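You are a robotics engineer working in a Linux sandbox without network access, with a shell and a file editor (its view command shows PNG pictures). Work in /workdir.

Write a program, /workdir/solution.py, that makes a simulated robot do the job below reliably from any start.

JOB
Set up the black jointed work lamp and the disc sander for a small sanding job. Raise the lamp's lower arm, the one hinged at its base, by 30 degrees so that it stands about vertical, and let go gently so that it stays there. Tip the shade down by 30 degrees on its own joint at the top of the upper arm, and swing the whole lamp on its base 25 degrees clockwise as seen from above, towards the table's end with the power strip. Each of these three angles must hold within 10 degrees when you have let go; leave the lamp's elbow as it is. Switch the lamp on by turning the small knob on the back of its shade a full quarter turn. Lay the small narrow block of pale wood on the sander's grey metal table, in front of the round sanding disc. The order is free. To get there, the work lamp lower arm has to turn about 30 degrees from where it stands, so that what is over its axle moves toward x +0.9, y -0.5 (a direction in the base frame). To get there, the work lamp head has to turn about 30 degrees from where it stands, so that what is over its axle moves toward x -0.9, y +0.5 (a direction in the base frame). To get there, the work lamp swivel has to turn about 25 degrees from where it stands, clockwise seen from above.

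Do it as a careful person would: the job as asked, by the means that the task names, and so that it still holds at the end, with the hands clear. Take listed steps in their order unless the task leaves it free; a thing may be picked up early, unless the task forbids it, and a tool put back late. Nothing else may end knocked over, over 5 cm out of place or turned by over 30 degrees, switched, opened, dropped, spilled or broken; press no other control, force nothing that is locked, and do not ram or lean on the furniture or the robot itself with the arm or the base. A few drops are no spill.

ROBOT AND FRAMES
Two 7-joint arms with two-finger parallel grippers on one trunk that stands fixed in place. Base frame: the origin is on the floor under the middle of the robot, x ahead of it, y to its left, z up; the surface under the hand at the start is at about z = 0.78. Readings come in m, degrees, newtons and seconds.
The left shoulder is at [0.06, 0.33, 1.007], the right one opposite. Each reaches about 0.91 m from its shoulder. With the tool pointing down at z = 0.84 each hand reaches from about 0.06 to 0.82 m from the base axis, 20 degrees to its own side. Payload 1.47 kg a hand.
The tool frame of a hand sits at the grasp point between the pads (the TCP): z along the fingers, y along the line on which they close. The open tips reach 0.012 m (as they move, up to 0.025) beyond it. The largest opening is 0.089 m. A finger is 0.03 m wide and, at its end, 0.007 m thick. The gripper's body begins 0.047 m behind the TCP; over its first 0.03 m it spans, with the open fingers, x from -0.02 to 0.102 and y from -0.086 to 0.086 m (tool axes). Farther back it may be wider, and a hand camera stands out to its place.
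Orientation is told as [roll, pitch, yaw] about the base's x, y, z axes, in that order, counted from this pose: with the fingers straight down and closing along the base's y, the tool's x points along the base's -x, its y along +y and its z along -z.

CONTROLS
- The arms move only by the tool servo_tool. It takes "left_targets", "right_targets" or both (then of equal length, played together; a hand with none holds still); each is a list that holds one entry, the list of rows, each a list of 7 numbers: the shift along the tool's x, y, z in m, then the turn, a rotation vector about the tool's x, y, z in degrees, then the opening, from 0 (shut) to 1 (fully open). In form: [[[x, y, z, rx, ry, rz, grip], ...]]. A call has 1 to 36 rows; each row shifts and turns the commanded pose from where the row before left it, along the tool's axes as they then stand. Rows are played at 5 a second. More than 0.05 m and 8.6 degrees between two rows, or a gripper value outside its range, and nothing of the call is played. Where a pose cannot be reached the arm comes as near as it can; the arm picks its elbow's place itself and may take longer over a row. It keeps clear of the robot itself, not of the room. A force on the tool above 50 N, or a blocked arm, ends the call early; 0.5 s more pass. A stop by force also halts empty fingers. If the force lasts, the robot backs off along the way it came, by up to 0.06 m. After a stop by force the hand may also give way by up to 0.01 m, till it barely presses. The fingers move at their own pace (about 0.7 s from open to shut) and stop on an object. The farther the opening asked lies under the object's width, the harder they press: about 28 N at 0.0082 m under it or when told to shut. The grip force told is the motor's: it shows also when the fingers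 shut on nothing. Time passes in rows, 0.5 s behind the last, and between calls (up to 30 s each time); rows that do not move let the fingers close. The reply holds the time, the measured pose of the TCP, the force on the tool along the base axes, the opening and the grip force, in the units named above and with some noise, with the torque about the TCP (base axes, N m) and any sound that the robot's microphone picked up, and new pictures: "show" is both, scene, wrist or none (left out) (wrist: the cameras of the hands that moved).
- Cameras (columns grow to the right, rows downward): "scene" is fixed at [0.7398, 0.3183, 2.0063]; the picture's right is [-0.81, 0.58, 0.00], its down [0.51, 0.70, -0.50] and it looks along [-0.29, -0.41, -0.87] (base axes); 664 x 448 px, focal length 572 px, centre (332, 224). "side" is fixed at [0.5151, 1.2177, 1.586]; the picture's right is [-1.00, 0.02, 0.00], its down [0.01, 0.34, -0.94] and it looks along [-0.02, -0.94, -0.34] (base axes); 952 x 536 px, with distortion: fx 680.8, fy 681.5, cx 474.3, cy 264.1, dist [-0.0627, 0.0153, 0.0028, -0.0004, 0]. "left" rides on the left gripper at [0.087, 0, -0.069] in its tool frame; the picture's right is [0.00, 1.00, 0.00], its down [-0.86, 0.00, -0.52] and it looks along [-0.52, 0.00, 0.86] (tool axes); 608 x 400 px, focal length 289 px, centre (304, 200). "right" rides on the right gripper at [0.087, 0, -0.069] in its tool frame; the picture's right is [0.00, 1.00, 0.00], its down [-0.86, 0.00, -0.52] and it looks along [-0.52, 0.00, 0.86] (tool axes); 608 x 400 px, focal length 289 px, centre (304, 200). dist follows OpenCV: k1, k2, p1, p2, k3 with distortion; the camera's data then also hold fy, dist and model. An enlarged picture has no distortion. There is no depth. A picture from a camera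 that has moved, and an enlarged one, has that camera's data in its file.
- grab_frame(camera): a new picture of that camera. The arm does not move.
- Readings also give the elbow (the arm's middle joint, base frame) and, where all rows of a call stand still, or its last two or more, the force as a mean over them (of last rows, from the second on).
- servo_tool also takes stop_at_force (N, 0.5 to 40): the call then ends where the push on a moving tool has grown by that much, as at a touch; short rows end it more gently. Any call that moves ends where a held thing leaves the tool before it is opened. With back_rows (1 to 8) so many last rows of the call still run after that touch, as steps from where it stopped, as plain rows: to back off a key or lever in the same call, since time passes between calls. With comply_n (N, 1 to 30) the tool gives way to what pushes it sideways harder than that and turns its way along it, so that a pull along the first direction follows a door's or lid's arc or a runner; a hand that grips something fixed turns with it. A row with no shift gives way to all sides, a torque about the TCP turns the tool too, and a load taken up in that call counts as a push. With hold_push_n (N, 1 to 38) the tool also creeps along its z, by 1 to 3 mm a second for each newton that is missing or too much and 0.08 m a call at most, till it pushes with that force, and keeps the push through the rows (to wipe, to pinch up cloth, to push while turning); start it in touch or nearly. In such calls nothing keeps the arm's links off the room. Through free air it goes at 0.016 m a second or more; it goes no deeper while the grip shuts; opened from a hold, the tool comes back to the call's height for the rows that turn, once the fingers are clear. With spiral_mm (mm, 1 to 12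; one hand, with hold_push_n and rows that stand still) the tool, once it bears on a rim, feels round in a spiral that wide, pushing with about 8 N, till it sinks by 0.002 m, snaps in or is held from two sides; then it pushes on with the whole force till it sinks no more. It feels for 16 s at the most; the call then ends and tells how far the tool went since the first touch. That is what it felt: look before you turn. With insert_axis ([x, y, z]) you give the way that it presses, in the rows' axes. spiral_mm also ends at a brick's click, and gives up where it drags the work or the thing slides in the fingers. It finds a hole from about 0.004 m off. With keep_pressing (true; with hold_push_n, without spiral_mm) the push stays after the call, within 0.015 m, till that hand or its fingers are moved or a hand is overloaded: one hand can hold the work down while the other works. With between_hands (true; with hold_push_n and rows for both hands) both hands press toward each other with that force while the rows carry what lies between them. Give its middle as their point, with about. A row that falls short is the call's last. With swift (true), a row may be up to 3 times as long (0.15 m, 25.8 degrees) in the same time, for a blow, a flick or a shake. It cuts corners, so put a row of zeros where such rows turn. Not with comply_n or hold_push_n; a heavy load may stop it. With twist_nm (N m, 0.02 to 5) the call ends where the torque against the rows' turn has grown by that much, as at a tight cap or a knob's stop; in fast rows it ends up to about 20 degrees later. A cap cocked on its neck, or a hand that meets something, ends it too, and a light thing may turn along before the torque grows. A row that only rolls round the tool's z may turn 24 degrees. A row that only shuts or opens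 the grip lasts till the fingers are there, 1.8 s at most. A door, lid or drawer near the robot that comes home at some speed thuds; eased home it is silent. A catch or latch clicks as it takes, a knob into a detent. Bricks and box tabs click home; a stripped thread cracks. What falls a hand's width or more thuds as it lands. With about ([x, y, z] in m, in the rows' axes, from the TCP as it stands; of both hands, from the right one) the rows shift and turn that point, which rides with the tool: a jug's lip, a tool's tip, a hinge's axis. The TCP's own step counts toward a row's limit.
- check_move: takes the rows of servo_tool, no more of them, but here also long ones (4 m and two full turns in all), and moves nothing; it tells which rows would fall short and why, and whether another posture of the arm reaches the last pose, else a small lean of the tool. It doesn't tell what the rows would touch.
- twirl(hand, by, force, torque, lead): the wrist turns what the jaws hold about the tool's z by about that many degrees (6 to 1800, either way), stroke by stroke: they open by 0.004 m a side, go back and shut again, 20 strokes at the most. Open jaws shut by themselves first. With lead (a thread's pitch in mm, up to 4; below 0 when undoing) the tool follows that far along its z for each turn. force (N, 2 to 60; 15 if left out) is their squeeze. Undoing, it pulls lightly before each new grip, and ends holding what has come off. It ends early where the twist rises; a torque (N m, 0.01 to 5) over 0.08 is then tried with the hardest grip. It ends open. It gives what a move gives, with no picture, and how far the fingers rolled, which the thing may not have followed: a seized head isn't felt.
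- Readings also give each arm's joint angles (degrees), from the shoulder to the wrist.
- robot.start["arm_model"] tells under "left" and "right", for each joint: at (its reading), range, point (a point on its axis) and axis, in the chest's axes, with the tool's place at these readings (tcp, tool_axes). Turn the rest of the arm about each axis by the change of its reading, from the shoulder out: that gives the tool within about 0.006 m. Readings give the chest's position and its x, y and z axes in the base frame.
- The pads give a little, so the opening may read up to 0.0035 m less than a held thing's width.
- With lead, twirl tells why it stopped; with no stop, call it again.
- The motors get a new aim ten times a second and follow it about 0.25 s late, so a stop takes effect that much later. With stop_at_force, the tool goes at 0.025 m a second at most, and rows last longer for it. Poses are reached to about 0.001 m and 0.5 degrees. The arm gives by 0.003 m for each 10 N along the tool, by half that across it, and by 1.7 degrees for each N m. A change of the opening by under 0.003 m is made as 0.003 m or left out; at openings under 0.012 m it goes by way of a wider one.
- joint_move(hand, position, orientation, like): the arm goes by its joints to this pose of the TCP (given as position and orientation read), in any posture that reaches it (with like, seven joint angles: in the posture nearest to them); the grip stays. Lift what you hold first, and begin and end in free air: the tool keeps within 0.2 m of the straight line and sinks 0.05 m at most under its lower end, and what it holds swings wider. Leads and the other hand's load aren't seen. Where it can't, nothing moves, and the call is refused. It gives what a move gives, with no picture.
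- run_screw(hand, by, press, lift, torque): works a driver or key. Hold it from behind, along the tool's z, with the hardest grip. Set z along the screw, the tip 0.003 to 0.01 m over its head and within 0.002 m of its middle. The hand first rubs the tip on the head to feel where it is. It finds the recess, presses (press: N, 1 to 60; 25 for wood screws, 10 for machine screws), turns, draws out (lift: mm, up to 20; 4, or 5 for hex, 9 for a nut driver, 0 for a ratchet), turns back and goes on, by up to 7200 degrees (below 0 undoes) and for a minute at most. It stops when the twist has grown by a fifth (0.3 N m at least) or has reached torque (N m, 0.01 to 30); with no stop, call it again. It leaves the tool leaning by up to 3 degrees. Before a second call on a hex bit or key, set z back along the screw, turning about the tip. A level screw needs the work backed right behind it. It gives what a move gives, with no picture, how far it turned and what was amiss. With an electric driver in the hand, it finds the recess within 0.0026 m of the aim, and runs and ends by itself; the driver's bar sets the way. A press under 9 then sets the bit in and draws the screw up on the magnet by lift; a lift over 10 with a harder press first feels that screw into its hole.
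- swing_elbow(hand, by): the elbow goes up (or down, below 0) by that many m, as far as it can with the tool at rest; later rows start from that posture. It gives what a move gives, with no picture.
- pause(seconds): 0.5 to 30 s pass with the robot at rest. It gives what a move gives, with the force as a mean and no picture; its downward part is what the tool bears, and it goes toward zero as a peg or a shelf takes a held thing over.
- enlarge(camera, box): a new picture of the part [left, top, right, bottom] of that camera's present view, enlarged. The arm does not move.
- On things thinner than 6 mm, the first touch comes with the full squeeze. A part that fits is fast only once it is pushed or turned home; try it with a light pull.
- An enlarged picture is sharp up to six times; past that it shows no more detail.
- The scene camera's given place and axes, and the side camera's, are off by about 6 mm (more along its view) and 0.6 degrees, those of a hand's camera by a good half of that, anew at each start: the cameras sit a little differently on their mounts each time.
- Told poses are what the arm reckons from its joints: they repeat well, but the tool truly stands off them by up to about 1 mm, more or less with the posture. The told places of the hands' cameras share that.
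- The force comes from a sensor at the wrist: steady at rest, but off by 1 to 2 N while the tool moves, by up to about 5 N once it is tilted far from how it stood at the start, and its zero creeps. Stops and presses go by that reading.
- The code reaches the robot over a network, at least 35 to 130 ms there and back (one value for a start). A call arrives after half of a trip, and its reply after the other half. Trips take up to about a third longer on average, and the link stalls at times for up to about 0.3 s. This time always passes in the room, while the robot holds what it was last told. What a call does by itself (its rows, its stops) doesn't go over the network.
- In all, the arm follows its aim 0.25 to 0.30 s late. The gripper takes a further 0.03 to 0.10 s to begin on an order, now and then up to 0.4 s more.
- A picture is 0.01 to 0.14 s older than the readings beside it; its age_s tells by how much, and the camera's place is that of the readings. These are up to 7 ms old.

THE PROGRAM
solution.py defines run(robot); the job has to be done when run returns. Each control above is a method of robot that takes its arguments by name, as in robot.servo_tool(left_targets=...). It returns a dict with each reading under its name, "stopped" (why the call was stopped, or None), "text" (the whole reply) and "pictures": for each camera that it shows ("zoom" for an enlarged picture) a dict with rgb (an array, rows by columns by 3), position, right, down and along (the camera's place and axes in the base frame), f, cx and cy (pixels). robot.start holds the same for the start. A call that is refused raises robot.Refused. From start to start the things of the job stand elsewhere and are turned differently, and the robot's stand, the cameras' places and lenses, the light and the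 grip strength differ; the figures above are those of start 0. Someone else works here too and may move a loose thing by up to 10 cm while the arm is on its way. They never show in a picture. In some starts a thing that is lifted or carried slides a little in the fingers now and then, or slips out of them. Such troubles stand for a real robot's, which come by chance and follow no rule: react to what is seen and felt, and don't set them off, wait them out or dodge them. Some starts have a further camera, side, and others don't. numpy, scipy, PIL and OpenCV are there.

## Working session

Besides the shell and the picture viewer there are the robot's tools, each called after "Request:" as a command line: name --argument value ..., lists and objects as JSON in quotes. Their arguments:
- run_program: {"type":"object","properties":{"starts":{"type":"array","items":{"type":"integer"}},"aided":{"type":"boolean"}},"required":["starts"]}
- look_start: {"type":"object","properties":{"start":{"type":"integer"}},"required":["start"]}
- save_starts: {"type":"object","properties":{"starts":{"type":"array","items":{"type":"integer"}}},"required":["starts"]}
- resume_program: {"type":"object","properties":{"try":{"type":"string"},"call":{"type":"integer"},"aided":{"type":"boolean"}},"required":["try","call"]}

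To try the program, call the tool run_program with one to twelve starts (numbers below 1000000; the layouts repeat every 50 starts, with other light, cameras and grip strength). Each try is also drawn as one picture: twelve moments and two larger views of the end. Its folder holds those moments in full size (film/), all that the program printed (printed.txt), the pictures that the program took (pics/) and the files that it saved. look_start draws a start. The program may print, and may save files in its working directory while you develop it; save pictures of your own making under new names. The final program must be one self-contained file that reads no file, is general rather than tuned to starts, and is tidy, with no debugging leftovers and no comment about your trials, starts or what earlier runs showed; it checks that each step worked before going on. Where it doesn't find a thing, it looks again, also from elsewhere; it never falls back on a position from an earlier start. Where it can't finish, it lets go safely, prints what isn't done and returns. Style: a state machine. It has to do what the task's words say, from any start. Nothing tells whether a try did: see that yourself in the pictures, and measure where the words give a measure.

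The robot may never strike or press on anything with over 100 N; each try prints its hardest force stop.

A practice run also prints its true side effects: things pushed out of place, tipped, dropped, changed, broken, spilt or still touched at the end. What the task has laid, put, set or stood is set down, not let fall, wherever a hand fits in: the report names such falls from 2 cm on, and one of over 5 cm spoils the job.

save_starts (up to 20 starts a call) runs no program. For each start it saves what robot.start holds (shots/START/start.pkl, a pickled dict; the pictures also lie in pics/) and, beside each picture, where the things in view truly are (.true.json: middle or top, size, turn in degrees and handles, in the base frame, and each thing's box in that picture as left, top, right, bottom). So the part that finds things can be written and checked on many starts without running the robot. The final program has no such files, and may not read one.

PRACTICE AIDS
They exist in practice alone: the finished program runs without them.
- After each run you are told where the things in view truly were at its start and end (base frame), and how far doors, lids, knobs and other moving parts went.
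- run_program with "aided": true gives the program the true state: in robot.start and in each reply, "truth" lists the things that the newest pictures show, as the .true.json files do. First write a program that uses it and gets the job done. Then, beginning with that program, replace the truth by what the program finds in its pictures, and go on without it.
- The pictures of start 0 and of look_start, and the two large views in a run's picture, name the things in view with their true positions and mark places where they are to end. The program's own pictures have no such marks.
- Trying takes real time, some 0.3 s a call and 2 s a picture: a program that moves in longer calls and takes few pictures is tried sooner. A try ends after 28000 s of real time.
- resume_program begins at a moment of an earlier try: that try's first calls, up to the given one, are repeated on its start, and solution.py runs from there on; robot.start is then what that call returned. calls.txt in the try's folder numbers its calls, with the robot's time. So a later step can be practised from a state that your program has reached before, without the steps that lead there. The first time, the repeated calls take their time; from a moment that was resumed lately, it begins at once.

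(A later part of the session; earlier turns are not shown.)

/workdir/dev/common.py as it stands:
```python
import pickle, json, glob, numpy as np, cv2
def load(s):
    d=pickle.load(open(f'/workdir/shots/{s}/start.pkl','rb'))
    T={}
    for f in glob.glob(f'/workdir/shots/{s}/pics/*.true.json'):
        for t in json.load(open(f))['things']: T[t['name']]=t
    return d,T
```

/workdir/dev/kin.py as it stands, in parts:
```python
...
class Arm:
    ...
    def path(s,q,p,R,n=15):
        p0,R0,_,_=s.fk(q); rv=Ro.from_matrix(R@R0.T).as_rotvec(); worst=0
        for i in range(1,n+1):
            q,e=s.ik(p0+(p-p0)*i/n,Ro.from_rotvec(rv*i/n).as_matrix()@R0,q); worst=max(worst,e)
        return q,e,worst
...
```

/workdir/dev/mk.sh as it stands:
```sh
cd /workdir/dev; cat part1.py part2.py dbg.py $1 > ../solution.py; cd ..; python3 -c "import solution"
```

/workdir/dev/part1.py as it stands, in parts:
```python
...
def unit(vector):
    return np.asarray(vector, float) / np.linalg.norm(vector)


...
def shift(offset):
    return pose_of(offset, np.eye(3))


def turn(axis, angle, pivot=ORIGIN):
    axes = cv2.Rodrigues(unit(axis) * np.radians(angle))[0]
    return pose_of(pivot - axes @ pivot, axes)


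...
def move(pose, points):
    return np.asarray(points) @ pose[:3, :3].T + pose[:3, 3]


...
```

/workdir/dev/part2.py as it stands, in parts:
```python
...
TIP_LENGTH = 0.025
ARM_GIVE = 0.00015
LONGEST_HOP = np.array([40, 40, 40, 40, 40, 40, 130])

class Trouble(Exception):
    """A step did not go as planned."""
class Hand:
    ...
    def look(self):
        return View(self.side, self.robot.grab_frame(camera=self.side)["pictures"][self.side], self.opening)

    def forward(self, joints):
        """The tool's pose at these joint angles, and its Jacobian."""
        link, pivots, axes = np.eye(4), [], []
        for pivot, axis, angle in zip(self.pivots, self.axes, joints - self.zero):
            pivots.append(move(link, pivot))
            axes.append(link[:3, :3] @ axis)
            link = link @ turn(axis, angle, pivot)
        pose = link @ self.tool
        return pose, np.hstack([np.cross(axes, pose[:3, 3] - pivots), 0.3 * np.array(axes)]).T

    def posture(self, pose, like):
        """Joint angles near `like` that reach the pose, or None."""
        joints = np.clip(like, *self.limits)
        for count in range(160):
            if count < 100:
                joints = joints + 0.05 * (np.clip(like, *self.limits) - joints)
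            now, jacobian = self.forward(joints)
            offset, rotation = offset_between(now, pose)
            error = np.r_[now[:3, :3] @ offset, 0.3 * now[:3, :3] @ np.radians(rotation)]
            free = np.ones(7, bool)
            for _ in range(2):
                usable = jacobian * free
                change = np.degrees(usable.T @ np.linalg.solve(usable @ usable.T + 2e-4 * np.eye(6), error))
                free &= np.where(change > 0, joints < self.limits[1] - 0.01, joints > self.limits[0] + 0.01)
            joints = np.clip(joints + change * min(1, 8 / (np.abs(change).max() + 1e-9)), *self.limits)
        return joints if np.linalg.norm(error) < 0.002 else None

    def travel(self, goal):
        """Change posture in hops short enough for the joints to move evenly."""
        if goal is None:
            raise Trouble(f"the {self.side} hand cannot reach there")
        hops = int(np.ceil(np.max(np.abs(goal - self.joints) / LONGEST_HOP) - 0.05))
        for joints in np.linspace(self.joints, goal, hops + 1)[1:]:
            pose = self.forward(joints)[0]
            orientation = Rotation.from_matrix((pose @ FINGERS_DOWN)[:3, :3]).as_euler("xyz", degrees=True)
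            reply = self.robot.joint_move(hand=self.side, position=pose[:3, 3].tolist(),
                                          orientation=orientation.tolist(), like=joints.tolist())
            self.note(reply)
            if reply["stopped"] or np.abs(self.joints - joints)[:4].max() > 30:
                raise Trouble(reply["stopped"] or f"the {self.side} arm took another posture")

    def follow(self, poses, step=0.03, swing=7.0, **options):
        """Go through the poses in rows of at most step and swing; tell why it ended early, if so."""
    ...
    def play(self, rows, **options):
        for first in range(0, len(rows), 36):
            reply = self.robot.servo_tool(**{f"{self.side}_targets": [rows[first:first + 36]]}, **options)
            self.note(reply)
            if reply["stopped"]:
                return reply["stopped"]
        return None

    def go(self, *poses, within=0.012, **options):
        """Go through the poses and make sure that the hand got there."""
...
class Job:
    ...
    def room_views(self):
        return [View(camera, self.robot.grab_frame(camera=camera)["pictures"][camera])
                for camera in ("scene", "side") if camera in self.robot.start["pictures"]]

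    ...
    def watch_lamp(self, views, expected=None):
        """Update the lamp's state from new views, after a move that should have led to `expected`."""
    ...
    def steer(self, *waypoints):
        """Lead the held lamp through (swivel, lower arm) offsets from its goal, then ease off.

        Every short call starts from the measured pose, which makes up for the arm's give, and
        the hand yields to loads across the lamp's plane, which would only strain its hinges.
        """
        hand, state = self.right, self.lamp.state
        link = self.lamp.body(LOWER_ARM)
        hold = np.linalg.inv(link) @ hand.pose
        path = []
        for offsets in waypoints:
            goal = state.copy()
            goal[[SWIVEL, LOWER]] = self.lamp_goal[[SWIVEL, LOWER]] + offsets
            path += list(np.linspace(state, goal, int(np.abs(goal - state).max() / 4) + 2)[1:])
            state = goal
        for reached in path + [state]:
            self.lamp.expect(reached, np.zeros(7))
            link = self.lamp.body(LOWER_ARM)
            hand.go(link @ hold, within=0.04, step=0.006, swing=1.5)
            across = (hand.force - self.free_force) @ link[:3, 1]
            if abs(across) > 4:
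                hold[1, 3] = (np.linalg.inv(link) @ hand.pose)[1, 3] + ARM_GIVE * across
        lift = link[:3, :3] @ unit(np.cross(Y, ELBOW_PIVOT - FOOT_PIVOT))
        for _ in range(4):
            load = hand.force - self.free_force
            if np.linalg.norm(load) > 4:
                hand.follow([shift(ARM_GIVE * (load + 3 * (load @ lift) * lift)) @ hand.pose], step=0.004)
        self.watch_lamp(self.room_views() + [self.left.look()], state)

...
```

```bash
cd /workdir; for s in 5 4; do sed -n '/== take_arm/,$p' runs/012_start$s/log.txt | head -24 | cut -c1-180; done; echo; sed -n '/== swing_lamp/,$p' runs/012_start9/log.txt | cut -c1-200
```

```text
== take_arm
   . jo r t 34.5 [ 0.463 -0.4    1.31 ] F [-0.1, 0.4, 0.1] T [-0.02, 0.0, 0.01] o 0.0888 [  44  -36  -26  100  -35   81 -102]  
   . jo r t 36.2 [ 0.517 -0.455  1.441] F [-0.5, -0.2, 0.2] T [0.06, -0.02, 0.08] o 0.0888 [ 31 -33 -24 101 -52  48 -50]  
   . jo r t 38.0 [ 0.517 -0.434  1.532] F [-0.1, -0.1, 0.1] T [0.02, 0.02, 0.04] o 0.0888 [ 17 -30 -22 102 -68  14  -1]  
   . jo r t 39.8 [ 0.504 -0.366  1.519] F [-0.1, 0.2, 0.1] T [-0.03, 0.05, -0.02] o 0.0888 [  6 -27 -21 102 -88 -18  51]  
   . jo r t 41.5 [ 0.463 -0.324  1.411] F [0.1, 0.1, 0.6] T [-0.1, 0.14, 0.0] o 0.0888 [  -8  -24  -19  103 -106  -52  103]  
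  lamp [ 0.868 -0.096  0.781 21.797  0.476 -0.253  0.272] sup 0.89 knob [0.471 0.211 1.282] TRUE [22.1, -0.0, -0.0, 0.1, 89.1] [0.47, 0.214, 1.284]
   . jo r t 45.7 [ 0.573 -0.214  1.254] F [0.3, 0.3, 0.3] T [-0.12, 0.09, -0.02] o 0.0888 [ 72  22 -99 117 -62 -79  61]  
take_arm: the right arm took another posture
== check_lamp
   . jo r t 47.1 [ 0.582 -0.305  1.248] F [0.1, 0.4, 0.5] T [-0.13, 0.12, -0.03] o 0.0888 [ 40   5 -69 113 -77 -69  74]  
   . jo r t 48.4 [ 0.535 -0.367  1.321] F [0.2, 1.0, -0.1] T [-0.07, 0.05, -0.12] o 0.0888 [ 13  -9 -45 108 -91 -61  89]  
   . jo r t 49.9 [ 0.459 -0.38   1.411] F [0.2, 0.3, 0.1] T [-0.05, 0.05, -0.02] o 0.0888 [ -16  -24  -20  103 -106  -53  103]  
  lamp [ 0.868 -0.095  0.781 22.06   0.418 -0.244  0.192] sup 0.86 knob [0.47  0.21  1.283] TRUE [22.1, -0.0, -0.0, 0.1, 89.1] [0.47, 0.214, 1.284]
== take_arm
   . jo r t 52.8 [ 0.463 -0.325  1.41 ] F [0.2, 0.2, 0.4] T [-0.08, 0.09, 0.0] o 0.0888 [  -9  -24  -19  103 -105  -53  103]  
  lamp [ 0.868 -0.095  0.781 22.015  0.387 -0.23   0.26 ] sup 0.87 knob [0.471 0.21  1.283] TRUE [22.1, -0.0, -0.0, 0.1, 89.1] [0.47, 0.214, 1.284]
   . jo r t 56.8 [ 0.574 -0.215  1.254] F [0.0, 0.3, 0.2] T [-0.11, 0.09, -0.04] o 0.0888 [ 72  21 -99 117 -62 -79  62]  
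take_arm: the right arm took another posture
== check_lamp
   . jo r t 58.4 [ 0.563 -0.306  1.282] F [-0.4, 0.5, 0.0] T [-0.08, 0.05, -0.1] o 0.0888 [ 40  -1 -67 110 -84 -66  82]  
   . jo r t 60.1 [ 0.463 -0.324  1.411] F [-0.1, 0.2, 0.1] T [-0.06, 0.06, -0.01] o 0.0888 [  -8  -24  -19  103 -106  -52  103]  
  lamp [ 0.868 -0.095  0.782 22.079  0.358 -0.122  0.05 ] sup 0.87 knob [0.471 0.21  1.283] TRUE [22.1, -0.0, -0.0, 0.1, 89.1] [0.47, 0.214, 1.284]
== take_arm
== take_arm
   . jo r t 32.8 [ 0.464 -0.399  1.31 ] F [0.0, 0.1, -0.6] T [-0.04, -0.06, 0.0] o 0.0889 [  44  -36  -26  100  -36   82 -102]  
   . jo r t 34.6 [ 0.517 -0.455  1.44 ] F [-0.3, 0.7, 0.1] T [-0.04, -0.02, -0.07] o 0.0889 [ 30 -33 -24 101 -52  48 -51]  
   . jo r t 36.4 [ 0.518 -0.433  1.532] F [0.2, 0.5, 0.4] T [0.02, 0.04, -0.08] o 0.0889 [ 17 -30 -22 102 -69  14   0]  
   . jo r t 38.1 [ 0.504 -0.366  1.518] F [0.3, 0.7, 1.3] T [0.01, 0.17, -0.1] o 0.0889 [  6 -27 -21 103 -85 -18  48]  
   . jo r t 39.9 [ 0.464 -0.325  1.41 ] F [0.0, 0.6, 0.9] T [-0.07, 0.11, -0.08] o 0.0889 [  -8  -24  -19  103 -106  -52  103]  
  lamp [ 0.814 -0.139  0.781 21.758  0.243 -0.381  0.732] sup 0.87 knob [0.42  0.167 1.284] TRUE [22.0, 0.0, 0.0, 0.0, 89.1] [0.42, 0.164, 1.283]
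   . jo r t 43.4 [ 0.543 -0.231  1.248] F [0.2, 0.4, 1.7] T [-0.17, 0.18, -0.02] o 0.0889 [-28  -6   9 125 -73 -64  48]  
take_arm: the right arm took another posture
== check_lamp
   . jo r t 45.4 [ 0.46  -0.382  1.41 ] F [0.1, 0.5, 1.0] T [-0.05, 0.13, -0.06] o 0.0889 [ -16  -24  -20  103 -105  -53  103]  
  lamp [ 0.815 -0.138  0.781 22.073  0.038 -0.245  0.363] sup 0.85 knob [0.42  0.165 1.286] TRUE [22.0, 0.0, 0.0, 0.0, 89.1] [0.42, 0.164, 1.283]
== take_arm
   . jo r t 48.6 [ 0.463 -0.325  1.41 ] F [-0.1, 0.5, 1.2] T [-0.07, 0.16, -0.06] o 0.0889 [  -9  -24  -19  103 -106  -53  103]  
  lamp [ 0.815 -0.138  0.781 22.052  0.115 -0.387  0.678] sup 0.88 knob [0.42  0.166 1.285] TRUE [22.0, 0.0, 0.0, 0.0, 89.1] [0.42, 0.164, 1.283]
   . jo r t 51.9 [ 0.543 -0.232  1.249] F [0.2, 0.4, 1.4] T [-0.16, 0.16, -0.02] o 0.0889 [-27  -6   8 125 -74 -65  48]  
take_arm: the right arm took another posture
== check_lamp
   . jo r t 53.9 [ 0.463 -0.325  1.41 ] F [0.0, 0.7, 1.1] T [-0.08, 0.12, -0.11] o 0.0889 [  -8  -24  -19  103 -105  -52  102]  
  lamp [ 0.815 -0.138  0.781 22.13   0.021 -0.217  0.337] sup 0.86 knob [0.42  0.165 1.285] TRUE [22.0, 0.0, 0.0, 0.0, 89.1] [0.42, 0.164, 1.283]
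== take_arm
  lamp [ 0.815 -0.137  0.781 22.116  0.071 -0.327  0.594] sup 0.87 knob [0.42  0.165 1.285] TRUE [22.0, 0.0, 0.0, 0.0, 89.1] [0.42, 0.164, 1.283]
   . jo r t 59.4 [ 0.544 -0.232  1.248] F [0.2, 0.5, 1.7] T [-0.18, 0.18, -0.04] o 0.0889 [-28  -6   9 125 -74 -65  49]  
take_arm: the right arm took another posture

== swing_lamp
   . se r t 56.4 [ 0.828 -0.163  1.016] F [-12.3, 8.9, -7.4] T [-0.99, -0.44, 0.24] o 0.0343 [  7  73 -28  48 -41 -63  28]  
   . se r t 58.1 [ 0.847 -0.175  1.028] F [-11.7, 11.5, -8.3] T [-0.74, -0.22, 0.28] o 0.0339 [  6  72 -26  46 -41 -58  34]  
   . se r t 59.6 [ 0.861 -0.181  1.035] F [-10.4, 11.1, -9.1] T [-0.71, -0.22, 0.31] o 0.0336 [  6  71 -25  48 -40 -53  36]  
   . se r t 60.8 [ 0.865 -0.178  1.035] F [-14.0, 10.1, -9.7] T [-0.57, 0.0, 0.0] o 0.0336 [ 10  67 -26  56 -34 -52  30]  
   . se r t 62.0 [ 0.87  -0.174  1.035] F [-12.2, 8.3, -9.3] T [-0.86, 0.02, -0.03] o 0.0336 [ 14  65 -27  61 -27 -50  24]  
   . se r t 63.2 [ 0.874 -0.172  1.035] F [-10.7, 5.9, -8.1] T [-0.62, 0.1, -0.16] o 0.0336 [ 16  64 -28  64 -22 -48  20]  
   . se r t 64.5 [ 0.879 -0.17   1.035] F [-8.8, 3.1, -8.2] T [-0.58, 0.21, -0.17] o 0.0336 [ 19  64 -29  66 -14 -45  15]  
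   . se r t 65.3 [ 0.879 -0.17   1.035] F [-3.9, 3.5, -9.5] T [-0.42, 0.24, -0.18] o 0.0336 [ 19  64 -29  66 -14 -45  15]  
   . se r t 66.3 [ 0.879 -0.17   1.035] F [4.2, -1.0, -9.5] T [-0.56, 0.38, 0.07] o 0.0336 [ 21  65 -32  66 -13 -46  18]  
   . se r t 67.1 [ 0.879 -0.17   1.035] F [4.6, -2.1, -6.9] T [-0.58, 0.3, 0.16] o 0.0336 [ 21  65 -32  66 -13 -46  17]  
   . se r t 67.9 [ 0.879 -0.17   1.035] F [1.3, -1.9, -7.4] T [-0.5, 0.45, 0.02] o 0.0336 [ 21  65 -32  66 -12 -46  17]  
   . se r t 68.8 [ 0.879 -0.17   1.035] F [1.4, -3.4, -6.5] T [-0.46, 0.42, 0.17] o 0.0336 [ 21  65 -32  66 -12 -46  17]  
  lamp [  0.919  -0.239   0.782  -2.837 -10.87   -0.684   0.876] sup 0.82 knob [0.742 0.122 1.373] TRUE [-3.3, -11.6, 0.2, 0.5, 89.4] [0.743, 0.12, 1.372]
== tip_shade
   . se l t 73.1 [0.609 0.134 1.346] F [0.0, -0.8, 0.5] T [0.1, 0.0, 0.04] o 0.0 [103 -20 -77  82  14  55 -41]  
   . se l t 80.9 [0.641 0.087 1.25 ] F [-3.5, 3.2, -0.5] T [0.09, -0.02, 0.03] o 0.0 [115 -22 -86  94  15  39 -45]  
   . se l t 82.5 [0.599 0.149 1.299] F [-0.1, -0.7, -0.1] T [0.05, -0.05, 0.03] o 0.0 [ 91 -26 -65  96  12  48 -43]  
   . se l t 84.8 [0.599 0.149 1.299] F [-0.3, -0.5, 0.1] T [0.05, -0.06, 0.06] o 0.0889 [ 91 -26 -65  95  12  48 -43]  
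  lamp [  0.919  -0.239   0.782  -2.617 -10.837  -0.765  30.342] sup 0.82 knob [0.747 0.113 1.305] TRUE [-3.0, -11.5, 0.3, 30.0, 89.5] [0.747, 0.111, 1.303]
== raise_arm
   . se r t 87.7 [ 0.881 -0.168  1.036] F [-10.5, 6.8, -11.9] T [-1.15, 0.03, -0.23] o 0.0347 [ 20  65 -30  65 -14 -44  20]  
   . se r t 89.5 [ 0.894 -0.186  1.043] F [-7.5, 13.2, -12.7] T [-0.9, 0.11, -0.05] o 0.0347 [ 15  66 -26  59 -20 -42  27]  
   . se r t 91.0 [ 0.902 -0.2    1.048] F [-3.3, 15.8, -11.5] T [-0.82, 0.1, 0.06] o 0.0339 [ 11  66 -24  56 -25 -39  32]  
   . se r t 92.2 [ 0.91  -0.214  1.05 ] F [-5.2, 13.9, -9.9] T [-0.89, 0.0, 0.04] o 0.0336 [  8  67 -20  51 -31 -35  38]  
   . se r t 93.9 [ 0.918 -0.227  1.051] F [-7.4, 11.7, -8.2] T [-0.67, 0.05, 0.12] o 0.0336 [  4  68 -15  45 -39 -31  45]  
   . se r t 94.7 [ 0.918 -0.227  1.051] F [-7.5, 9.8, -7.2] T [-0.62, 0.0, 0.1] o 0.0336 [  3  69 -14  44 -40 -31  46]  
   . se r t 95.9 [ 0.918 -0.227  1.051] F [12.9, 4.4, -2.9] T [-0.63, 0.16, 0.08] o 0.0336 [  4  68 -16  46 -37 -32  44]  
   . se r t 96.8 [ 0.918 -0.227  1.051] F [-2.2, 2.5, -4.4] T [-0.55, 0.09, -0.01] o 0.0336 [  4  68 -16  46 -37 -32  44]  
   . se r t 97.6 [ 0.918 -0.227  1.051] F [2.7, 1.0, -3.1] T [-0.64, -0.08, 0.3] o 0.0336 [  4  68 -16  46 -36 -32  44]  
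   . se r t 98.4 [ 0.918 -0.227  1.051] F [3.8, 0.7, -1.0] T [-0.61, 0.3, -0.21] o 0.0336 [  4  68 -16  46 -36 -32  44]  
  lamp [  0.918  -0.24    0.782  -6.223 -30.025   0.9    30.218] sup 0.71 knob [ 0.854 -0.024  1.401] TRUE [-6.8, -30.0, 0.4, 30.2, 89.6] [0.854, -0.026, 1.4]
   . se r t 102.2 [ 0.918 -0.227  1.052] F [-1.3, -0.3, 1.9] T [-0.06, 0.27, -0.04] o 0.0889 [  4  68 -16  46 -37 -32  44]  
   . se r t 103.6 [ 0.85  -0.247  1.051] F [-1.0, -0.2, 1.6] T [-0.07, 0.23, -0.04] o 0.0889 [ 12  51 -24  82 -26 -48  34]  
== check_lamp
   . se r t 105.4 [ 0.756 -0.319  1.132] F [-0.5, -0.4, 1.9] T [-0.12, 0.22, -0.01] o 0.0889 [ -2  35 -26  74 -86 -54  81]  
   . jo r t 106.9 [ 0.627 -0.378  1.311] F [-1.1, -0.3, 1.8] T [-0.09, 0.25, -0.05] o 0.0889 [ -7   5 -24  89 -96 -53  92]  
   . jo r t 109.1 [ 0.461 -0.381  1.41 ] F [-1.0, -0.4, 2.0] T [-0.07, 0.3, -0.02] o 0.0889 [ -16  -24  -20  103 -106  -52  102]  
  lamp [  0.918  -0.24    0.782  -6.324 -30.059   0.88   30.382] sup 0.84 knob [ 0.855 -0.024  1.4  ] TRUE [-6.8, -30.0, 0.4, 30.3, 89.6] [0.854, -0.025, 1.4]
== make_room
   . jo l t 113.2 [0.471 0.331 1.247] F [-0.1, -0.4, -0.2] T [0.05, -0.04, 0.02] o 0.0889 [ 65 -38 -49  96  -8  86 -89]  
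   . jo l t 115.0 [0.248 0.519 1.23 ] F [-0.2, -0.6, 0.1] T [0.1, -0.03, 0.01] o 0.0889 [  42  -51  -33   97  -31  125 -134]  
== find_block
   . jo r t 118.0 [ 0.53  -0.467  1.49 ] F [-2.0, 0.7, 2.4] T [0.11, 0.41, -0.07] o 0.0889 [-12 -22 -16 104 -78 -16  38]  
   . jo r t 120.0 [ 0.553 -0.554  1.431] F [-1.9, 1.7, 1.7] T [0.13, 0.14, -0.06] o 0.0889 [-12 -20 -10 104 -52  20 -24]  
   . jo r t 122.0 [ 0.532 -0.531  1.269] F [-1.5, 1.5, 0.1] T [-0.15, -0.16, -0.02] o 0.0889 [ -9 -18  -6 104 -26  56 -87]  
   . jo r t 124.0 [ 0.44  -0.382  1.141] F [-0.5, -0.1, 0.2] T [0.02, -0.08, -0.01] o 0.0889 [  -6  -16   -2  105    0   91 -150]  
   . se r t 125.5 [ 0.44  -0.382  1.141] F [-0.5, 0.1, -0.2] T [-0.03, -0.07, 0.0] o 0.0889 [  -6  -17   -2  105    0   91 -150]  
   . se r t 126.5 [ 0.44  -0.382  1.141] F [-0.2, 0.0, -0.2] T [-0.01, -0.03, 0.0] o 0.0889 [  -6  -17   -2  105    0   91 -150]  
  block (array([ 0.511, -0.302,  0.781, 93.075]), 0, 0.93) [[0.51, -0.3, 0.793], -83.0, [0.075, 0.032, 0.026]]
== pick_block
  grasp yaw 180 lean 0 [0.    0.    0.027]
   . jo r t 129.7 [ 0.44  -0.382  1.141] F [-0.1, 0.5, -0.6] T [-0.06, 0.0, -0.01] o 0.0889 [ -8 -17   0 105   0  91 -90]  
   . se r t 131.9 [ 0.512 -0.302  0.929] F [-0.7, 0.3, -0.2] T [-0.04, -0.12, 0.0] o 0.0458 [ -2  -1   6 124   0  57 -90]  
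   . se r t 133.3 [ 0.511 -0.302  0.929] F [-0.6, 0.0, -0.2] T [0.0, -0.08, -0.01] o 0.0458 [ -2  -1   6 124   0  57 -90]  
  block (array([ 0.511, -0.302,  0.782, 93.454]), 0, 0.97) [[0.51, -0.3, 0.793], -83.0, [0.075, 0.032, 0.026]]
   . se r t 135.4 [ 0.511 -0.303  0.868] F [-0.9, 0.3, -0.1] T [-0.05, -0.13, 0.0] o 0.0458 [ -2   4   5 129   0  46 -90]  
   . se r t 136.8 [ 0.511 -0.303  0.868] F [-0.5, 0.4, -0.2] T [-0.07, -0.06, 0.0] o 0.0458 [ -2   4   5 129   0  46 -90]  
  block (array([ 0.511, -0.302,  0.78 , 93.582]), 0, 0.98) [[0.51, -0.3, 0.793], -83.0, [0.075, 0.032, 0.026]]
   . se r t 138.3 [ 0.511 -0.302  0.864] F [-0.1, 0.0, -0.1] T [0.0, -0.01, 0.01] o 0.0458 [ -2   5   6 130   0  45 -90]  
   . se r t 141.2 [ 0.511 -0.303  0.808] F [-0.3, 0.2, 0.0] T [-0.04, -0.03, 0.0] o 0.0458 [ -2  12   5 132  -2  37 -88]  
   . se r t 143.0 [ 0.511 -0.303  0.808] F [-0.5, 0.4, -0.1] T [-0.07, -0.07, 0.0] o 0.0 [ -2  12   5 132  -2  37 -88]  
   . se r t 145.2 [ 0.511 -0.303  0.929] F [-0.4, 0.2, -0.3] T [-0.03, -0.05, -0.01] o 0.0 [ -2  -1   6 124   0  56 -90]  
   . se r t 146.7 [ 0.511 -0.303  0.929] F [-0.7, 0.4, -0.2] T [-0.06, -0.11, 0.0] o 0.0 [ -2  -1   6 124   0  56 -90]  
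pick_block: the block is not between the fingers
   . se r t 148.1 [ 0.511 -0.303  0.929] F [-0.5, 0.2, 0.0] T [-0.03, -0.07, 0.0] o 0.0 [ -2  -1   6 124   0  56 -90]  
   . se r t 149.9 [ 0.511 -0.303  0.929] F [-0.5, 0.3, -0.3] T [-0.04, -0.07, -0.01] o 0.0455 [ -2  -1   6 124   0  56 -90]  
   . se r t 151.3 [ 0.511 -0.303  0.998] F [-0.7, 0.3, -0.1] T [-0.04, -0.11, -0.01] o 0.0455 [ -2  -4   5 116   0  68 -90]  
== find_block
   . se r t 153.1 [ 0.44  -0.382  1.141] F [-0.2, 0.4, -0.9] T [-0.07, -0.02, -0.01] o 0.0455 [ -7 -17  -1 106   0  91 -90]  
   . jo r t 155.2 [ 0.44  -0.382  1.141] F [-0.5, 0.4, -0.2] T [-0.07, -0.08, -0.01] o 0.0455 [  -5  -17   -2  105    0   91 -150]  
   . se r t 157.0 [ 0.44  -0.382  1.141] F [-0.5, 0.5, -0.3] T [-0.08, -0.06, -0.01] o 0.0889 [  -5  -17   -2  105    0   91 -149]  
   . se r t 158.0 [ 0.44  -0.382  1.141] F [-0.4, 0.1, -0.5] T [-0.02, -0.06, 0.0] o 0.0889 [  -5  -17   -2  105    0   91 -149]  
  block (array([ 0.551, -0.228,  0.779, 89.068]), 0, 0.95) [[0.55, -0.227, 0.793], -87.0, [0.075, 0.032, 0.026]]
== pick_block
  grasp yaw 0 lean 0 [0.    0.    0.027]
   . jo r t 162.4 [ 0.44  -0.382  1.141] F [-0.3, 0.0, -0.2] T [0.0, -0.03, -0.01] o 0.0889 [ -6 -17  -1 105   0  91 -23]  
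   . jo r t 165.7 [ 0.44  -0.381  1.141] F [-0.6, 0.5, -0.4] T [-0.08, -0.09, -0.02] o 0.0889 [ -9 -17   1 105   0  91 103]  
   . se r t 168.3 [ 0.552 -0.228  0.927] F [-0.9, 0.0, 0.0] T [0.0, -0.14, -0.01] o 0.0465 [  1   8  11 114  -2  58 104]  
   . se r t 169.8 [ 0.551 -0.228  0.926] F [-0.6, 0.0, -0.3] T [0.0, -0.1, 0.0] o 0.0458 [  1   8  11 114  -2  58 104]  
  block (array([ 0.549, -0.229,  0.781, 88.889]), 0, 0.96) [[0.55, -0.227, 0.793], -87.0, [0.075, 0.032, 0.026]]
   . se r t 171.6 [ 0.549 -0.229  0.866] F [-0.3, 0.3, 0.2] T [-0.06, -0.03, 0.0] o 0.0465 [  1  13  11 119  -3  49 105]  
   . se r t 173.0 [ 0.548 -0.229  0.866] F [-0.5, 0.5, 0.0] T [-0.09, -0.06, 0.0] o 0.0465 [  1  13  11 119  -3  49 105]  
  block (array([ 0.549, -0.228,  0.779, 88.35 ]), 0, 0.97) [[0.55, -0.227, 0.793], -87.0, [0.075, 0.032, 0.026]]
   . se r t 174.5 [ 0.55  -0.228  0.862] F [-0.4, 0.6, -0.3] T [-0.08, -0.06, -0.02] o 0.0458 [  2  14  11 119  -3  48 106]  
   . se r t 177.3 [ 0.549 -0.229  0.806] F [-0.2, 0.0, -0.2] T [-0.01, -0.03, -0.01] o 0.0465 [  2  19  10 121  -5  40 107]  
   . se r t 178.9 [ 0.549 -0.229  0.806] F [-0.3, 0.0, 0.0] T [-0.01, -0.05, -0.01] o 0.0283 [  2  19  10 121  -5  40 107]  
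   . se r t 181.2 [ 0.549 -0.228  0.929] F [-0.6, 0.3, -0.3] T [-0.04, -0.09, -0.01] o 0.0283 [  2   8  10 114  -2  58 105]  
   . se r t 182.8 [ 0.549 -0.228  0.928] F [-0.4, 0.3, 0.0] T [-0.04, -0.06, -0.01] o 0.0283 [  2   8  10 114  -2  58 105]  
== place_block
   . jo r t 186.1 [ 0.549 -0.228  0.928] F [-0.7, 0.0, -0.4] T [0.01, -0.1, -0.02] o 0.0283 [  3   8  10 114  -2  58 -22]  
   . jo r t 189.4 [ 0.548 -0.227  0.928] F [-0.4, 0.1, -0.5] T [-0.02, -0.06, -0.01] o 0.0283 [   8    8    5  114   -1   58 -149]  
   . se r t 193.0 [0.487 0.098 0.929] F [-0.5, 0.1, -0.5] T [-0.02, -0.07, 0.0] o 0.0283 [  32   29   16   86   -8   67 -130]  
   . se r t 198.3 [0.487 0.098 0.899] F [-0.4, 0.5, 0.5] T [-0.06, -0.08, -0.01] o 0.0283 [  32   30   16   88   -9   62 -130] stopped in row 23 (right hand): the force on the tool changed by as much 
   . se r t 199.7 [0.487 0.098 0.899] F [-0.5, 0.1, 0.2] T [-0.04, -0.07, -0.02] o 0.0283 [  32   30   16   88   -9   62 -130]  
   . se r t 201.5 [0.487 0.098 0.899] F [-0.4, 0.1, 0.2] T [-0.02, -0.06, -0.02] o 0.0458 [  32   30   16   88   -9   62 -130]  
   . se r t 202.8 [0.488 0.097 0.939] F [-0.7, 0.4, 0.0] T [-0.06, -0.1, -0.01] o 0.0458 [  32   28   17   85   -8   68 -130]  
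   . se r t 204.2 [0.451 0.058 1.028] F [-1.0, 0.2, -0.8] T [-0.03, -0.14, -0.01] o 0.0458 [  29   15   18   88   -5   77 -131]  
   . se r t 206.0 [0.452 0.059 1.028] F [-0.9, 0.6, -0.1] T [-0.1, -0.13, -0.01] o 0.0886 [  29   15   18   88   -5   77 -131]  
  block (array([ 0.489,  0.098,  0.872, -0.661]), 0, 0.97) [[0.488, 0.097, 0.885], -175.0, [0.075, 0.032, 0.026]]
== finish
   . se r t 210.5 [ 0.44  -0.382  1.139] F [0.0, 0.6, -0.7] T [-0.09, 0.02, -0.02] o 0.0886 [   3  -17   -9  106   -2   91 -132]  
   . jo r t 211.7 [ 0.44  -0.382  1.141] F [-1.1, 0.1, 0.1] T [-0.02, -0.16, -0.01] o 0.0886 [  -7  -16   -1  105    0   92 -150]  
   . jo r t 213.2 [ 0.371 -0.326  1.21 ] F [-0.6, 0.5, -0.2] T [-0.09, -0.1, 0.01] o 0.0886 [  27  -28  -15  102  -10  104 -150]  
   . jo r t 214.6 [ 0.327 -0.33   1.23 ] F [-0.5, 0.1, -0.1] T [-0.02, -0.08, -0.02] o 0.0886 [  60  -40  -28   99  -20  116 -152]  
The job is done.
```

```bash
cd /workdir; python3 - <<'E'
p=open('dev/part2.py').read()
p=p.replace('''ARM_GIVE = 0.00015
LONGEST_HOP = np.array([40, 40, 40, 40, 40, 40, 130])''','''LONGEST_HOP = np.array([70, 70, 70, 70, 70, 70, 130])''')
old=p[p.index('    def forward(self, joints):'):p.index('    def posture(self')]
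new='''    def forward(self, joints):
        """The tool's pose at these joint angles, and a point on each joint's axis with its direction."""
        link, pivots, axes = np.eye(4), [], []
        for pivot, axis, angle in zip(self.pivots, self.axes, joints - self.zero):
            pivots.append(move(link, pivot))
            axes.append(link[:3, :3] @ axis)
            link = link @ turn(axis, angle, pivot)
        return link @ self.tool, np.array(pivots), np.array(axes)

    def give(self, load):
        """How far the arm bends under a load; it is stiffest along the line from its shoulder."""
        outward = unit(self.pose[:3, 3] - self.pivots[1])
        return 0.0005 * load - 0.00035 * (load @ outward) * outward

'''
p=p.replace(old,new)
p=p.replace('''            now, jacobian = self.forward(joints)
''','''            now, pivots, axes = self.forward(joints)
            jacobian = np.hstack([np.cross(axes, now[:3, 3] - pivots), 0.3 * axes]).T
''')
p=p.replace('''            if reply["stopped"] or np.abs(self.joints - joints)[:4].max() > 30:
                raise Trouble(reply["stopped"] or f"the {self.side} arm took another posture")
''','''            if reply["stopped"]:
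                raise Trouble(reply["stopped"])
        if np.linalg.norm(self.forward(self.joints)[1] - self.forward(goal)[1], axis=1).max() > 0.12:
            raise Trouble(f"the {self.side} arm took another posture")
''')
old=p[p.index('            across = (hand.force'):p.index('        self.watch_lamp(self.room_views() + [self.left.look()], state)')]
new='''            across = link[:3, 1] * ((hand.force - self.free_force) @ link[:3, 1])
            if np.linalg.norm(across) > 4:
                hold[1, 3] = move(np.linalg.inv(link), hand.pose[:3, 3] + hand.give(across))[1]
        for _ in range(4):
            load = hand.force - self.free_force
            if np.linalg.norm(load) > 4:
                hand.follow([shift(hand.give(load)) @ hand.pose], step=0.004)
'''
p=p.replace(old,new)
open('dev/part2.py','w').write(p)
E
sh dev/mk.sh; python3 - <<'E'
import sys; sys.path.insert(0,'/workdir/dev')
from common import load
import numpy as np
d,T=load(0); m=d['arm_model']['right']; print(np.array(m['point']), m['range'])
E
```

```text
[[ 0.06   -0.33    0.    ]
 [ 0.06   -0.33    0.    ]
 [-0.0221 -0.5072  0.2185]
 [ 0.0158 -0.4873  0.2488]
 [ 0.2625 -0.3695  0.4693]
 [ 0.2625 -0.3695  0.4693]
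 [ 0.3271 -0.3296  0.3722]] [[-175.0, 175.0], [-116.0, 118.0], [-175.0, 175.0], [-3.0, 181.0], [-175.0, 175.0], [-95.0, 178.0], [-175.0, 175.0]]
```

Request:
run_program --starts '[5,4,8,12,59,11]' --aided true

```text
start 5: the program ran to its end; ended at 244 s after 155 calls; force stops 0; side effects: none; picture: runs/013_start5/film.png
truly, at the start (base frame, m): work lamp lower arm middle [0.778, -0.026, 0.997], turned to 0.0 degrees (shut -35.0, open 10.0); work lamp head middle [0.471, 0.156, 1.24], turned to 0.0 degrees (shut -40.0, open 40.0); work lamp swivel middle [0.865, -0.09, 0.824], turned to 22.0 degrees (shut -46.0, open 40.0); work lamp switch middle [0.47, 0.222, 1.29], turned to 0.0 degrees (shut 0.0, open 90.0); wood scrap middle [0.534, -0.434, 0.793], turned -97.0 degrees; disc sander table middle [0.434, 0.248, 0.859], turned to 0.0 degrees (shut 0.0, open 22.0); disc sander disc middle [0.503, 0.26, 0.913], turned to 0.0 degrees (shut 0.0, open 360.0); work lamp upper arm middle [0.616, 0.067, 1.224], turned to 0.0 degrees (shut -40.0, open 15.0); belt cleaning block middle [0.4, -0.248, 0.8], turned -180.0 degrees
truly, at the end (base frame, m): work lamp lower arm middle [0.868, -0.078, 1.029], turned to -30.2 degrees (shut -35.0, open 10.0); work lamp head middle [0.776, 0.071, 1.359], turned to 29.7 degrees (shut -40.0, open 40.0); work lamp swivel middle [0.865, -0.09, 0.824], turned to -6.4 degrees (shut -46.0, open 40.0); work lamp switch middle [0.808, 0.129, 1.409], turned to 89.9 degrees (shut 0.0, open 90.0); wood scrap middle [0.438, 0.251, 0.885], turned -4.0 degrees; disc sander table middle [0.434, 0.248, 0.859], turned to 0.0 degrees (shut 0.0, open 22.0); power strip switch middle [0.415, 0.628, 0.838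], turned to 36.0 degrees (shut 0.0, open 36.0); belt cleaning block middle [0.4, -0.248, 0.8], turned -180.0 degrees
truly, parts that move: work lamp lower arm turns from -35 (shut) to 10 (open) degrees: 0 at the start, -30.2 to 0 on the way, -30.2 at the end; work lamp head turns from -40 (shut) to 40 (open) degrees: 0 at the start, 0 to 29.7 on the way, 29.7 at the end; work lamp swivel turns from -46 (shut) to 40 (open) degrees: 22 at the start, -6.4 to 22 on the way, -6.4 at the end; work lamp switch turns from 0 (shut) to 90 (open) degrees: 0 at the start, 0 to 89.9 on the way, 89.9 at the end; disc sander table turns from 0 (shut) to 22 (open) degrees: 0 at the start, 0 to 0 on the way, 0 at the end; disc sander disc turns from 0 (shut) to 360 (open) degrees: 0 at the start, 0 to 0 on the way, 0 at the end; work lamp upper arm turns from -40 (shut) to 15 (open) degrees: 0 at the start, 0 to 0.3 on the way, 0.3 at the end; disc sander switch turns from 0 (shut) to 36 (open) degrees: -0 at the start, -0 to -0 on the way, -0 at the end
place_block: stopped in row 4 (right hand): the held thing left the tool; the commanded pose is now the measured one
place_block: stopped in row 21 (right hand): the held thing left the tool; the commanded pose is now the measured one
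The job is done.

start 4: the program ran to its end; ended at 157 s after 101 calls; force stops 0; side effects: none; picture: runs/013_start4/film.png
truly, at the start (base frame, m): work lamp lower arm middle [0.728, -0.076, 0.997], turned to 0.0 degrees (shut -35.0, open 10.0); work lamp head middle [0.421, 0.106, 1.24], turned to 0.0 degrees (shut -40.0, open 40.0); work lamp swivel middle [0.815, -0.14, 0.824], turned to 22.0 degrees (shut -46.0, open 40.0); work lamp switch middle [0.42, 0.172, 1.29], turned to 0.0 degrees (shut 0.0, open 90.0); wood scrap middle [0.379, -0.232, 0.793], turned -58.0 degrees; disc sander table middle [0.384, 0.198, 0.859], turned to 0.0 degrees (shut 0.0, open 22.0); disc sander disc middle [0.453, 0.21, 0.913], turned to 0.0 degrees (shut 0.0, open 360.0); work lamp upper arm middle [0.566, 0.017, 1.224], turned to 0.0 degrees (shut -40.0, open 15.0)
truly, at the end (base frame, m): work lamp lower arm middle [0.818, -0.128, 1.029], turned to -30.0 degrees (shut -35.0, open 10.0); work lamp head middle [0.719, 0.02, 1.36], turned to 28.6 degrees (shut -40.0, open 40.0); work lamp swivel middle [0.815, -0.14, 0.824], turned to -4.2 degrees (shut -46.0, open 40.0); work lamp switch middle [0.749, 0.078, 1.411], turned to 89.7 degrees (shut 0.0, open 90.0); wood scrap middle [0.383, 0.196, 0.885], turned 4.0 degrees; disc sander table middle [0.384, 0.198, 0.859], turned to 0.0 degrees (shut 0.0, open 22.0); power strip switch middle [0.365, 0.578, 0.838], turned to 36.0 degrees (shut 0.0, open 36.0); disc sander plug middle [0.462, 0.571, 0.848], turned -180.0 degrees
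truly, parts that move: work lamp lower arm turns from -35 (shut) to 10 (open) degrees: 0 at the start, -30 to 0.1 on the way, -30 at the end; work lamp head turns from -40 (shut) to 40 (open) degrees: 0 at the start, 0 to 28.6 on the way, 28.6 at the end; work lamp swivel turns from -46 (shut) to 40 (open) degrees: 22 at the start, -4.2 to 22 on the way, -4.2 at the end; work lamp switch turns from 0 (shut) to 90 (open) degrees: 0 at the start, 0 to 89.7 on the way, 89.7 at the end; disc sander table turns from 0 (shut) to 22 (open) degrees: 0 at the start, 0 to 0 on the way, 0 at the end; disc sander disc turns from 0 (shut) to 360 (open) degrees: 0 at the start, 0 to 0 on the way, 0 at the end; work lamp upper arm turns from -40 (shut) to 15 (open) degrees: 0 at the start, 0 to 0.3 on the way, 0.3 at the end; disc sander switch turns from 0 (shut) to 36 (open) degrees: -0 at the start, -0 to -0 on the way, -0 at the end
The job is done.

start 8: the program ran to its end; ended at 158 s after 101 calls; force stops 0; side effects: none; picture: runs/013_start8/film.png
truly, at the start (base frame, m): work lamp lower arm middle [0.778, -0.026, 0.997], turned to 0.0 degrees (shut -35.0, open 10.0); work lamp head middle [0.471, 0.156, 1.24], turned to 0.0 degrees (shut -40.0, open 40.0); work lamp swivel middle [0.865, -0.09, 0.824], turned to 22.0 degrees (shut -46.0, open 40.0); work lamp switch middle [0.47, 0.222, 1.29], turned to 0.0 degrees (shut 0.0, open 90.0); wood scrap middle [0.538, -0.449, 0.793], turned -51.0 degrees; disc sander table middle [0.434, 0.248, 0.859], turned to 0.0 degrees (shut 0.0, open 22.0); disc sander disc middle [0.503, 0.26, 0.913], turned to 0.0 degrees (shut 0.0, open 360.0); work lamp upper arm middle [0.616, 0.067, 1.224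], turned to 0.0 degrees (shut -40.0, open 15.0); belt cleaning block middle [0.4, -0.246, 0.8], turned -180.0 degrees
truly, at the end (base frame, m): work lamp lower arm middle [0.868, -0.078, 1.029], turned to -30.0 degrees (shut -35.0, open 10.0); work lamp head middle [0.772, 0.072, 1.358], turned to 29.5 degrees (shut -40.0, open 40.0); work lamp swivel middle [0.865, -0.09, 0.824], turned to -5.5 degrees (shut -46.0, open 40.0); work lamp switch middle [0.803, 0.13, 1.408], turned to 89.4 degrees (shut 0.0, open 90.0); wood scrap middle [0.431, 0.247, 0.885], turned 7.0 degrees; disc sander table middle [0.434, 0.248, 0.859], turned to 0.0 degrees (shut 0.0, open 22.0); belt cleaning block middle [0.4, -0.246, 0.8], turned -180.0 degrees
truly, parts that move: work lamp lower arm turns from -35 (shut) to 10 (open) degrees: 0 at the start, -30 to 0 on the way, -30 at the end; work lamp head turns from -40 (shut) to 40 (open) degrees: 0 at the start, 0 to 29.5 on the way, 29.5 at the end; work lamp swivel turns from -46 (shut) to 40 (open) degrees: 22 at the start, -5.5 to 22.1 on the way, -5.5 at the end; work lamp switch turns from 0 (shut) to 90 (open) degrees: 0 at the start, 0 to 89.4 on the way, 89.4 at the end; disc sander table turns from 0 (shut) to 22 (open) degrees: 0 at the start, 0 to 0 on the way, 0 at the end; disc sander disc turns from 0 (shut) to 360 (open) degrees: 0 at the start, 0 to 0 on the way, 0 at the end; work lamp upper arm turns from -40 (shut) to 15 (open) degrees: 0 at the start, 0 to 0.4 on the way, 0.4 at the end; disc sander switch turns from 0 (shut) to 36 (open) degrees: -0 at the start, -0 to -0 on the way, -0 at the end
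The job is done.

start 12: the program ran to its end; ended at 163 s after 102 calls; force stops 0; side effects: none; picture: runs/013_start12/film.png
truly, at the start (base frame, m): work lamp lower arm middle [0.728, -0.126, 0.997], turned to 0.0 degrees (shut -35.0, open 10.0); work lamp head middle [0.421, 0.056, 1.24], turned to 0.0 degrees (shut -40.0, open 40.0); work lamp swivel middle [0.815, -0.19, 0.824], turned to 22.0 degrees (shut -46.0, open 40.0); work lamp switch middle [0.42, 0.122, 1.29], turned to 0.0 degrees (shut 0.0, open 90.0); wood scrap middle [0.425, -0.525, 0.793], turned 110.0 degrees; disc sander table middle [0.384, 0.148, 0.859], turned to 0.0 degrees (shut 0.0, open 22.0); disc sander disc middle [0.453, 0.16, 0.913], turned to 0.0 degrees (shut 0.0, open 360.0); work lamp upper arm middle [0.566, -0.033, 1.224], turned to 0.0 degrees (shut -40.0, open 15.0); belt cleaning block middle [0.35, -0.341, 0.8], turned -180.0 degrees; power strip switch middle [0.365, 0.528, 0.838], turned to 36.0 degrees (shut 0.0, open 36.0)
truly, at the end (base frame, m): work lamp lower arm middle [0.819, -0.179, 1.029], turned to -30.5 degrees (shut -35.0, open 10.0); work lamp head middle [0.723, -0.034, 1.359], turned to 30.2 degrees (shut -40.0, open 40.0); work lamp swivel middle [0.815, -0.19, 0.824], turned to -4.8 degrees (shut -46.0, open 40.0); work lamp switch middle [0.753, 0.025, 1.408], turned to 89.6 degrees (shut 0.0, open 90.0); wood scrap middle [0.385, 0.145, 0.885], turned -176.0 degrees; disc sander table middle [0.384, 0.148, 0.859], turned to 0.0 degrees (shut 0.0, open 22.0); belt cleaning block middle [0.35, -0.341, 0.8], turned -180.0 degrees; disc sander plug middle [0.462, 0.521, 0.848], turned -180.0 degrees
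truly, parts that move: work lamp lower arm turns from -35 (shut) to 10 (open) degrees: 0 at the start, -30.5 to 0.1 on the way, -30.5 at the end; work lamp head turns from -40 (shut) to 40 (open) degrees: 0 at the start, 0 to 30.2 on the way, 30.2 at the end; work lamp swivel turns from -46 (shut) to 40 (open) degrees: 22 at the start, -4.8 to 22 on the way, -4.8 at the end; work lamp switch turns from 0 (shut) to 90 (open) degrees: 0 at the start, 0 to 89.6 on the way, 89.6 at the end; disc sander table turns from 0 (shut) to 22 (open) degrees: 0 at the start, 0 to 0 on the way, 0 at the end; disc sander disc turns from 0 (shut) to 360 (open) degrees: 0 at the start, 0 to 0 on the way, 0 at the end; work lamp upper arm turns from -40 (shut) to 15 (open) degrees: 0 at the start, 0 to 0.3 on the way, 0.3 at the end; power strip switch turns from 0 (shut) to 36 (open) degrees: 36 at the start, 36 to 36 on the way, 36 at the end
The job is done.

start 59: the program ran to its end; ended at 215 s after 138 calls; force stops 0; side effects: none; picture: runs/013_start59/film.png
truly, at the start (base frame, m): work lamp lower arm middle [0.828, -0.176, 0.997], turned to 0.0 degrees (shut -35.0, open 10.0); work lamp head middle [0.521, 0.006, 1.24], turned to 0.0 degrees (shut -40.0, open 40.0); work lamp swivel middle [0.915, -0.24, 0.824], turned to 22.0 degrees (shut -46.0, open 40.0); work lamp switch middle [0.52, 0.072, 1.29], turned to 0.0 degrees (shut 0.0, open 90.0); wood scrap middle [0.51, -0.3, 0.793], turned -83.0 degrees; disc sander table middle [0.484, 0.098, 0.859], turned to 0.0 degrees (shut 0.0, open 22.0); work lamp upper arm middle [0.666, -0.083, 1.224], turned to 0.0 degrees (shut -40.0, open 15.0); power strip switch middle [0.465, 0.478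, 0.838], turned to 36.0 degrees (shut 0.0, open 36.0); disc sander disc middle [0.553, 0.11, 0.913], turned to 0.0 degrees (shut 0.0, open 360.0)
truly, at the end (base frame, m): work lamp lower arm middle [0.916, -0.226, 1.028], turned to -29.3 degrees (shut -35.0, open 10.0); work lamp head middle [0.812, -0.078, 1.357], turned to 29.0 degrees (shut -40.0, open 40.0); work lamp swivel middle [0.915, -0.24, 0.824], turned to -2.9 degrees (shut -46.0, open 40.0); work lamp switch middle [0.839, -0.017, 1.407], turned to 89.7 degrees (shut 0.0, open 90.0); wood scrap middle [0.488, 0.095, 0.885], turned 175.0 degrees; disc sander table middle [0.484, 0.098, 0.859], turned to 0.0 degrees (shut 0.0, open 22.0)
truly, parts that move: work lamp lower arm turns from -35 (shut) to 10 (open) degrees: 0 at the start, -29.4 to 0 on the way, -29.3 at the end; work lamp head turns from -40 (shut) to 40 (open) degrees: 0 at the start, 0 to 29 on the way, 29 at the end; work lamp swivel turns from -46 (shut) to 40 (open) degrees: 22 at the start, -15 to 22 on the way, -2.9 at the end; work lamp switch turns from 0 (shut) to 90 (open) degrees: 0 at the start, 0 to 89.7 on the way, 89.7 at the end; disc sander table turns from 0 (shut) to 22 (open) degrees: 0 at the start, 0 to 0 on the way, 0 at the end; work lamp upper arm turns from -40 (shut) to 15 (open) degrees: 0 at the start, 0 to 0.4 on the way, 0.4 at the end; power strip switch turns from 0 (shut) to 36 (open) degrees: 36 at the start, 36 to 36 on the way, 36 at the end; disc sander disc turns from 0 (shut) to 360 (open) degrees: 0 at the start, 0 to 0 on the way, 0 at the end
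pick_block: stopped in row 8 (right hand): the held thing left the tool; the commanded pose is now the measured one
The job is done.

start 11: the program ran to its end; ended at 156 s after 101 calls; force stops 0; side effects: none; picture: runs/013_start11/film.png
truly, at the start (base frame, m): work lamp lower arm middle [0.778, -0.126, 0.997], turned to 0.0 degrees (shut -35.0, open 10.0); work lamp head middle [0.471, 0.056, 1.24], turned to 0.0 degrees (shut -40.0, open 40.0); work lamp swivel middle [0.865, -0.19, 0.824], turned to 22.0 degrees (shut -46.0, open 40.0); work lamp switch middle [0.47, 0.122, 1.29], turned to 0.0 degrees (shut 0.0, open 90.0); wood scrap middle [0.49, -0.573, 0.793], turned -55.0 degrees; disc sander table middle [0.434, 0.148, 0.859], turned to 0.0 degrees (shut 0.0, open 22.0); disc sander disc middle [0.503, 0.16, 0.913], turned to 0.0 degrees (shut 0.0, open 360.0); work lamp upper arm middle [0.616, -0.033, 1.224], turned to 0.0 degrees (shut -40.0, open 15.0); belt cleaning block middle [0.4, -0.294, 0.8], turned -180.0 degrees; power strip switch middle [0.415, 0.528, 0.838], turned to 36.0 degrees (shut 0.0, open 36.0)
truly, at the end (base frame, m): work lamp lower arm middle [0.869, -0.179, 1.029], turned to -30.4 degrees (shut -35.0, open 10.0); work lamp head middle [0.775, -0.031, 1.36], turned to 29.4 degrees (shut -40.0, open 40.0); work lamp swivel middle [0.865, -0.19, 0.824], turned to -5.7 degrees (shut -46.0, open 40.0); work lamp switch middle [0.806, 0.027, 1.41], turned to 89.5 degrees (shut 0.0, open 90.0); wood scrap middle [0.43, 0.148, 0.885], turned 3.0 degrees; disc sander table middle [0.434, 0.148, 0.859], turned to 0.0 degrees (shut 0.0, open 22.0); power strip switch middle [0.415, 0.528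, 0.838], turned to 36.0 degrees (shut 0.0, open 36.0); belt cleaning block middle [0.4, -0.294, 0.8], turned -180.0 degrees
truly, parts that move: work lamp lower arm turns from -35 (shut) to 10 (open) degrees: 0 at the start, -30.4 to 0.1 on the way, -30.4 at the end; work lamp head turns from -40 (shut) to 40 (open) degrees: 0 at the start, 0 to 29.4 on the way, 29.4 at the end; work lamp swivel turns from -46 (shut) to 40 (open) degrees: 22 at the start, -5.7 to 22.1 on the way, -5.7 at the end; work lamp switch turns from 0 (shut) to 90 (open) degrees: 0 at the start, 0 to 89.5 on the way, 89.5 at the end; disc sander table turns from 0 (shut) to 22 (open) degrees: 0 at the start, 0 to 0 on the way, 0 at the end; disc sander disc turns from 0 (shut) to 360 (open) degrees: 0 at the start, 0 to 0 on the way, 0 at the end; work lamp upper arm turns from -40 (shut) to 15 (open) degrees: 0 at the start, 0 to 0.3 on the way, 0.3 at the end; power strip switch turns from 0 (shut) to 36 (open) degrees: 36 at the start, 36 to 36 on the way, 36 at the end
The job is done.
```

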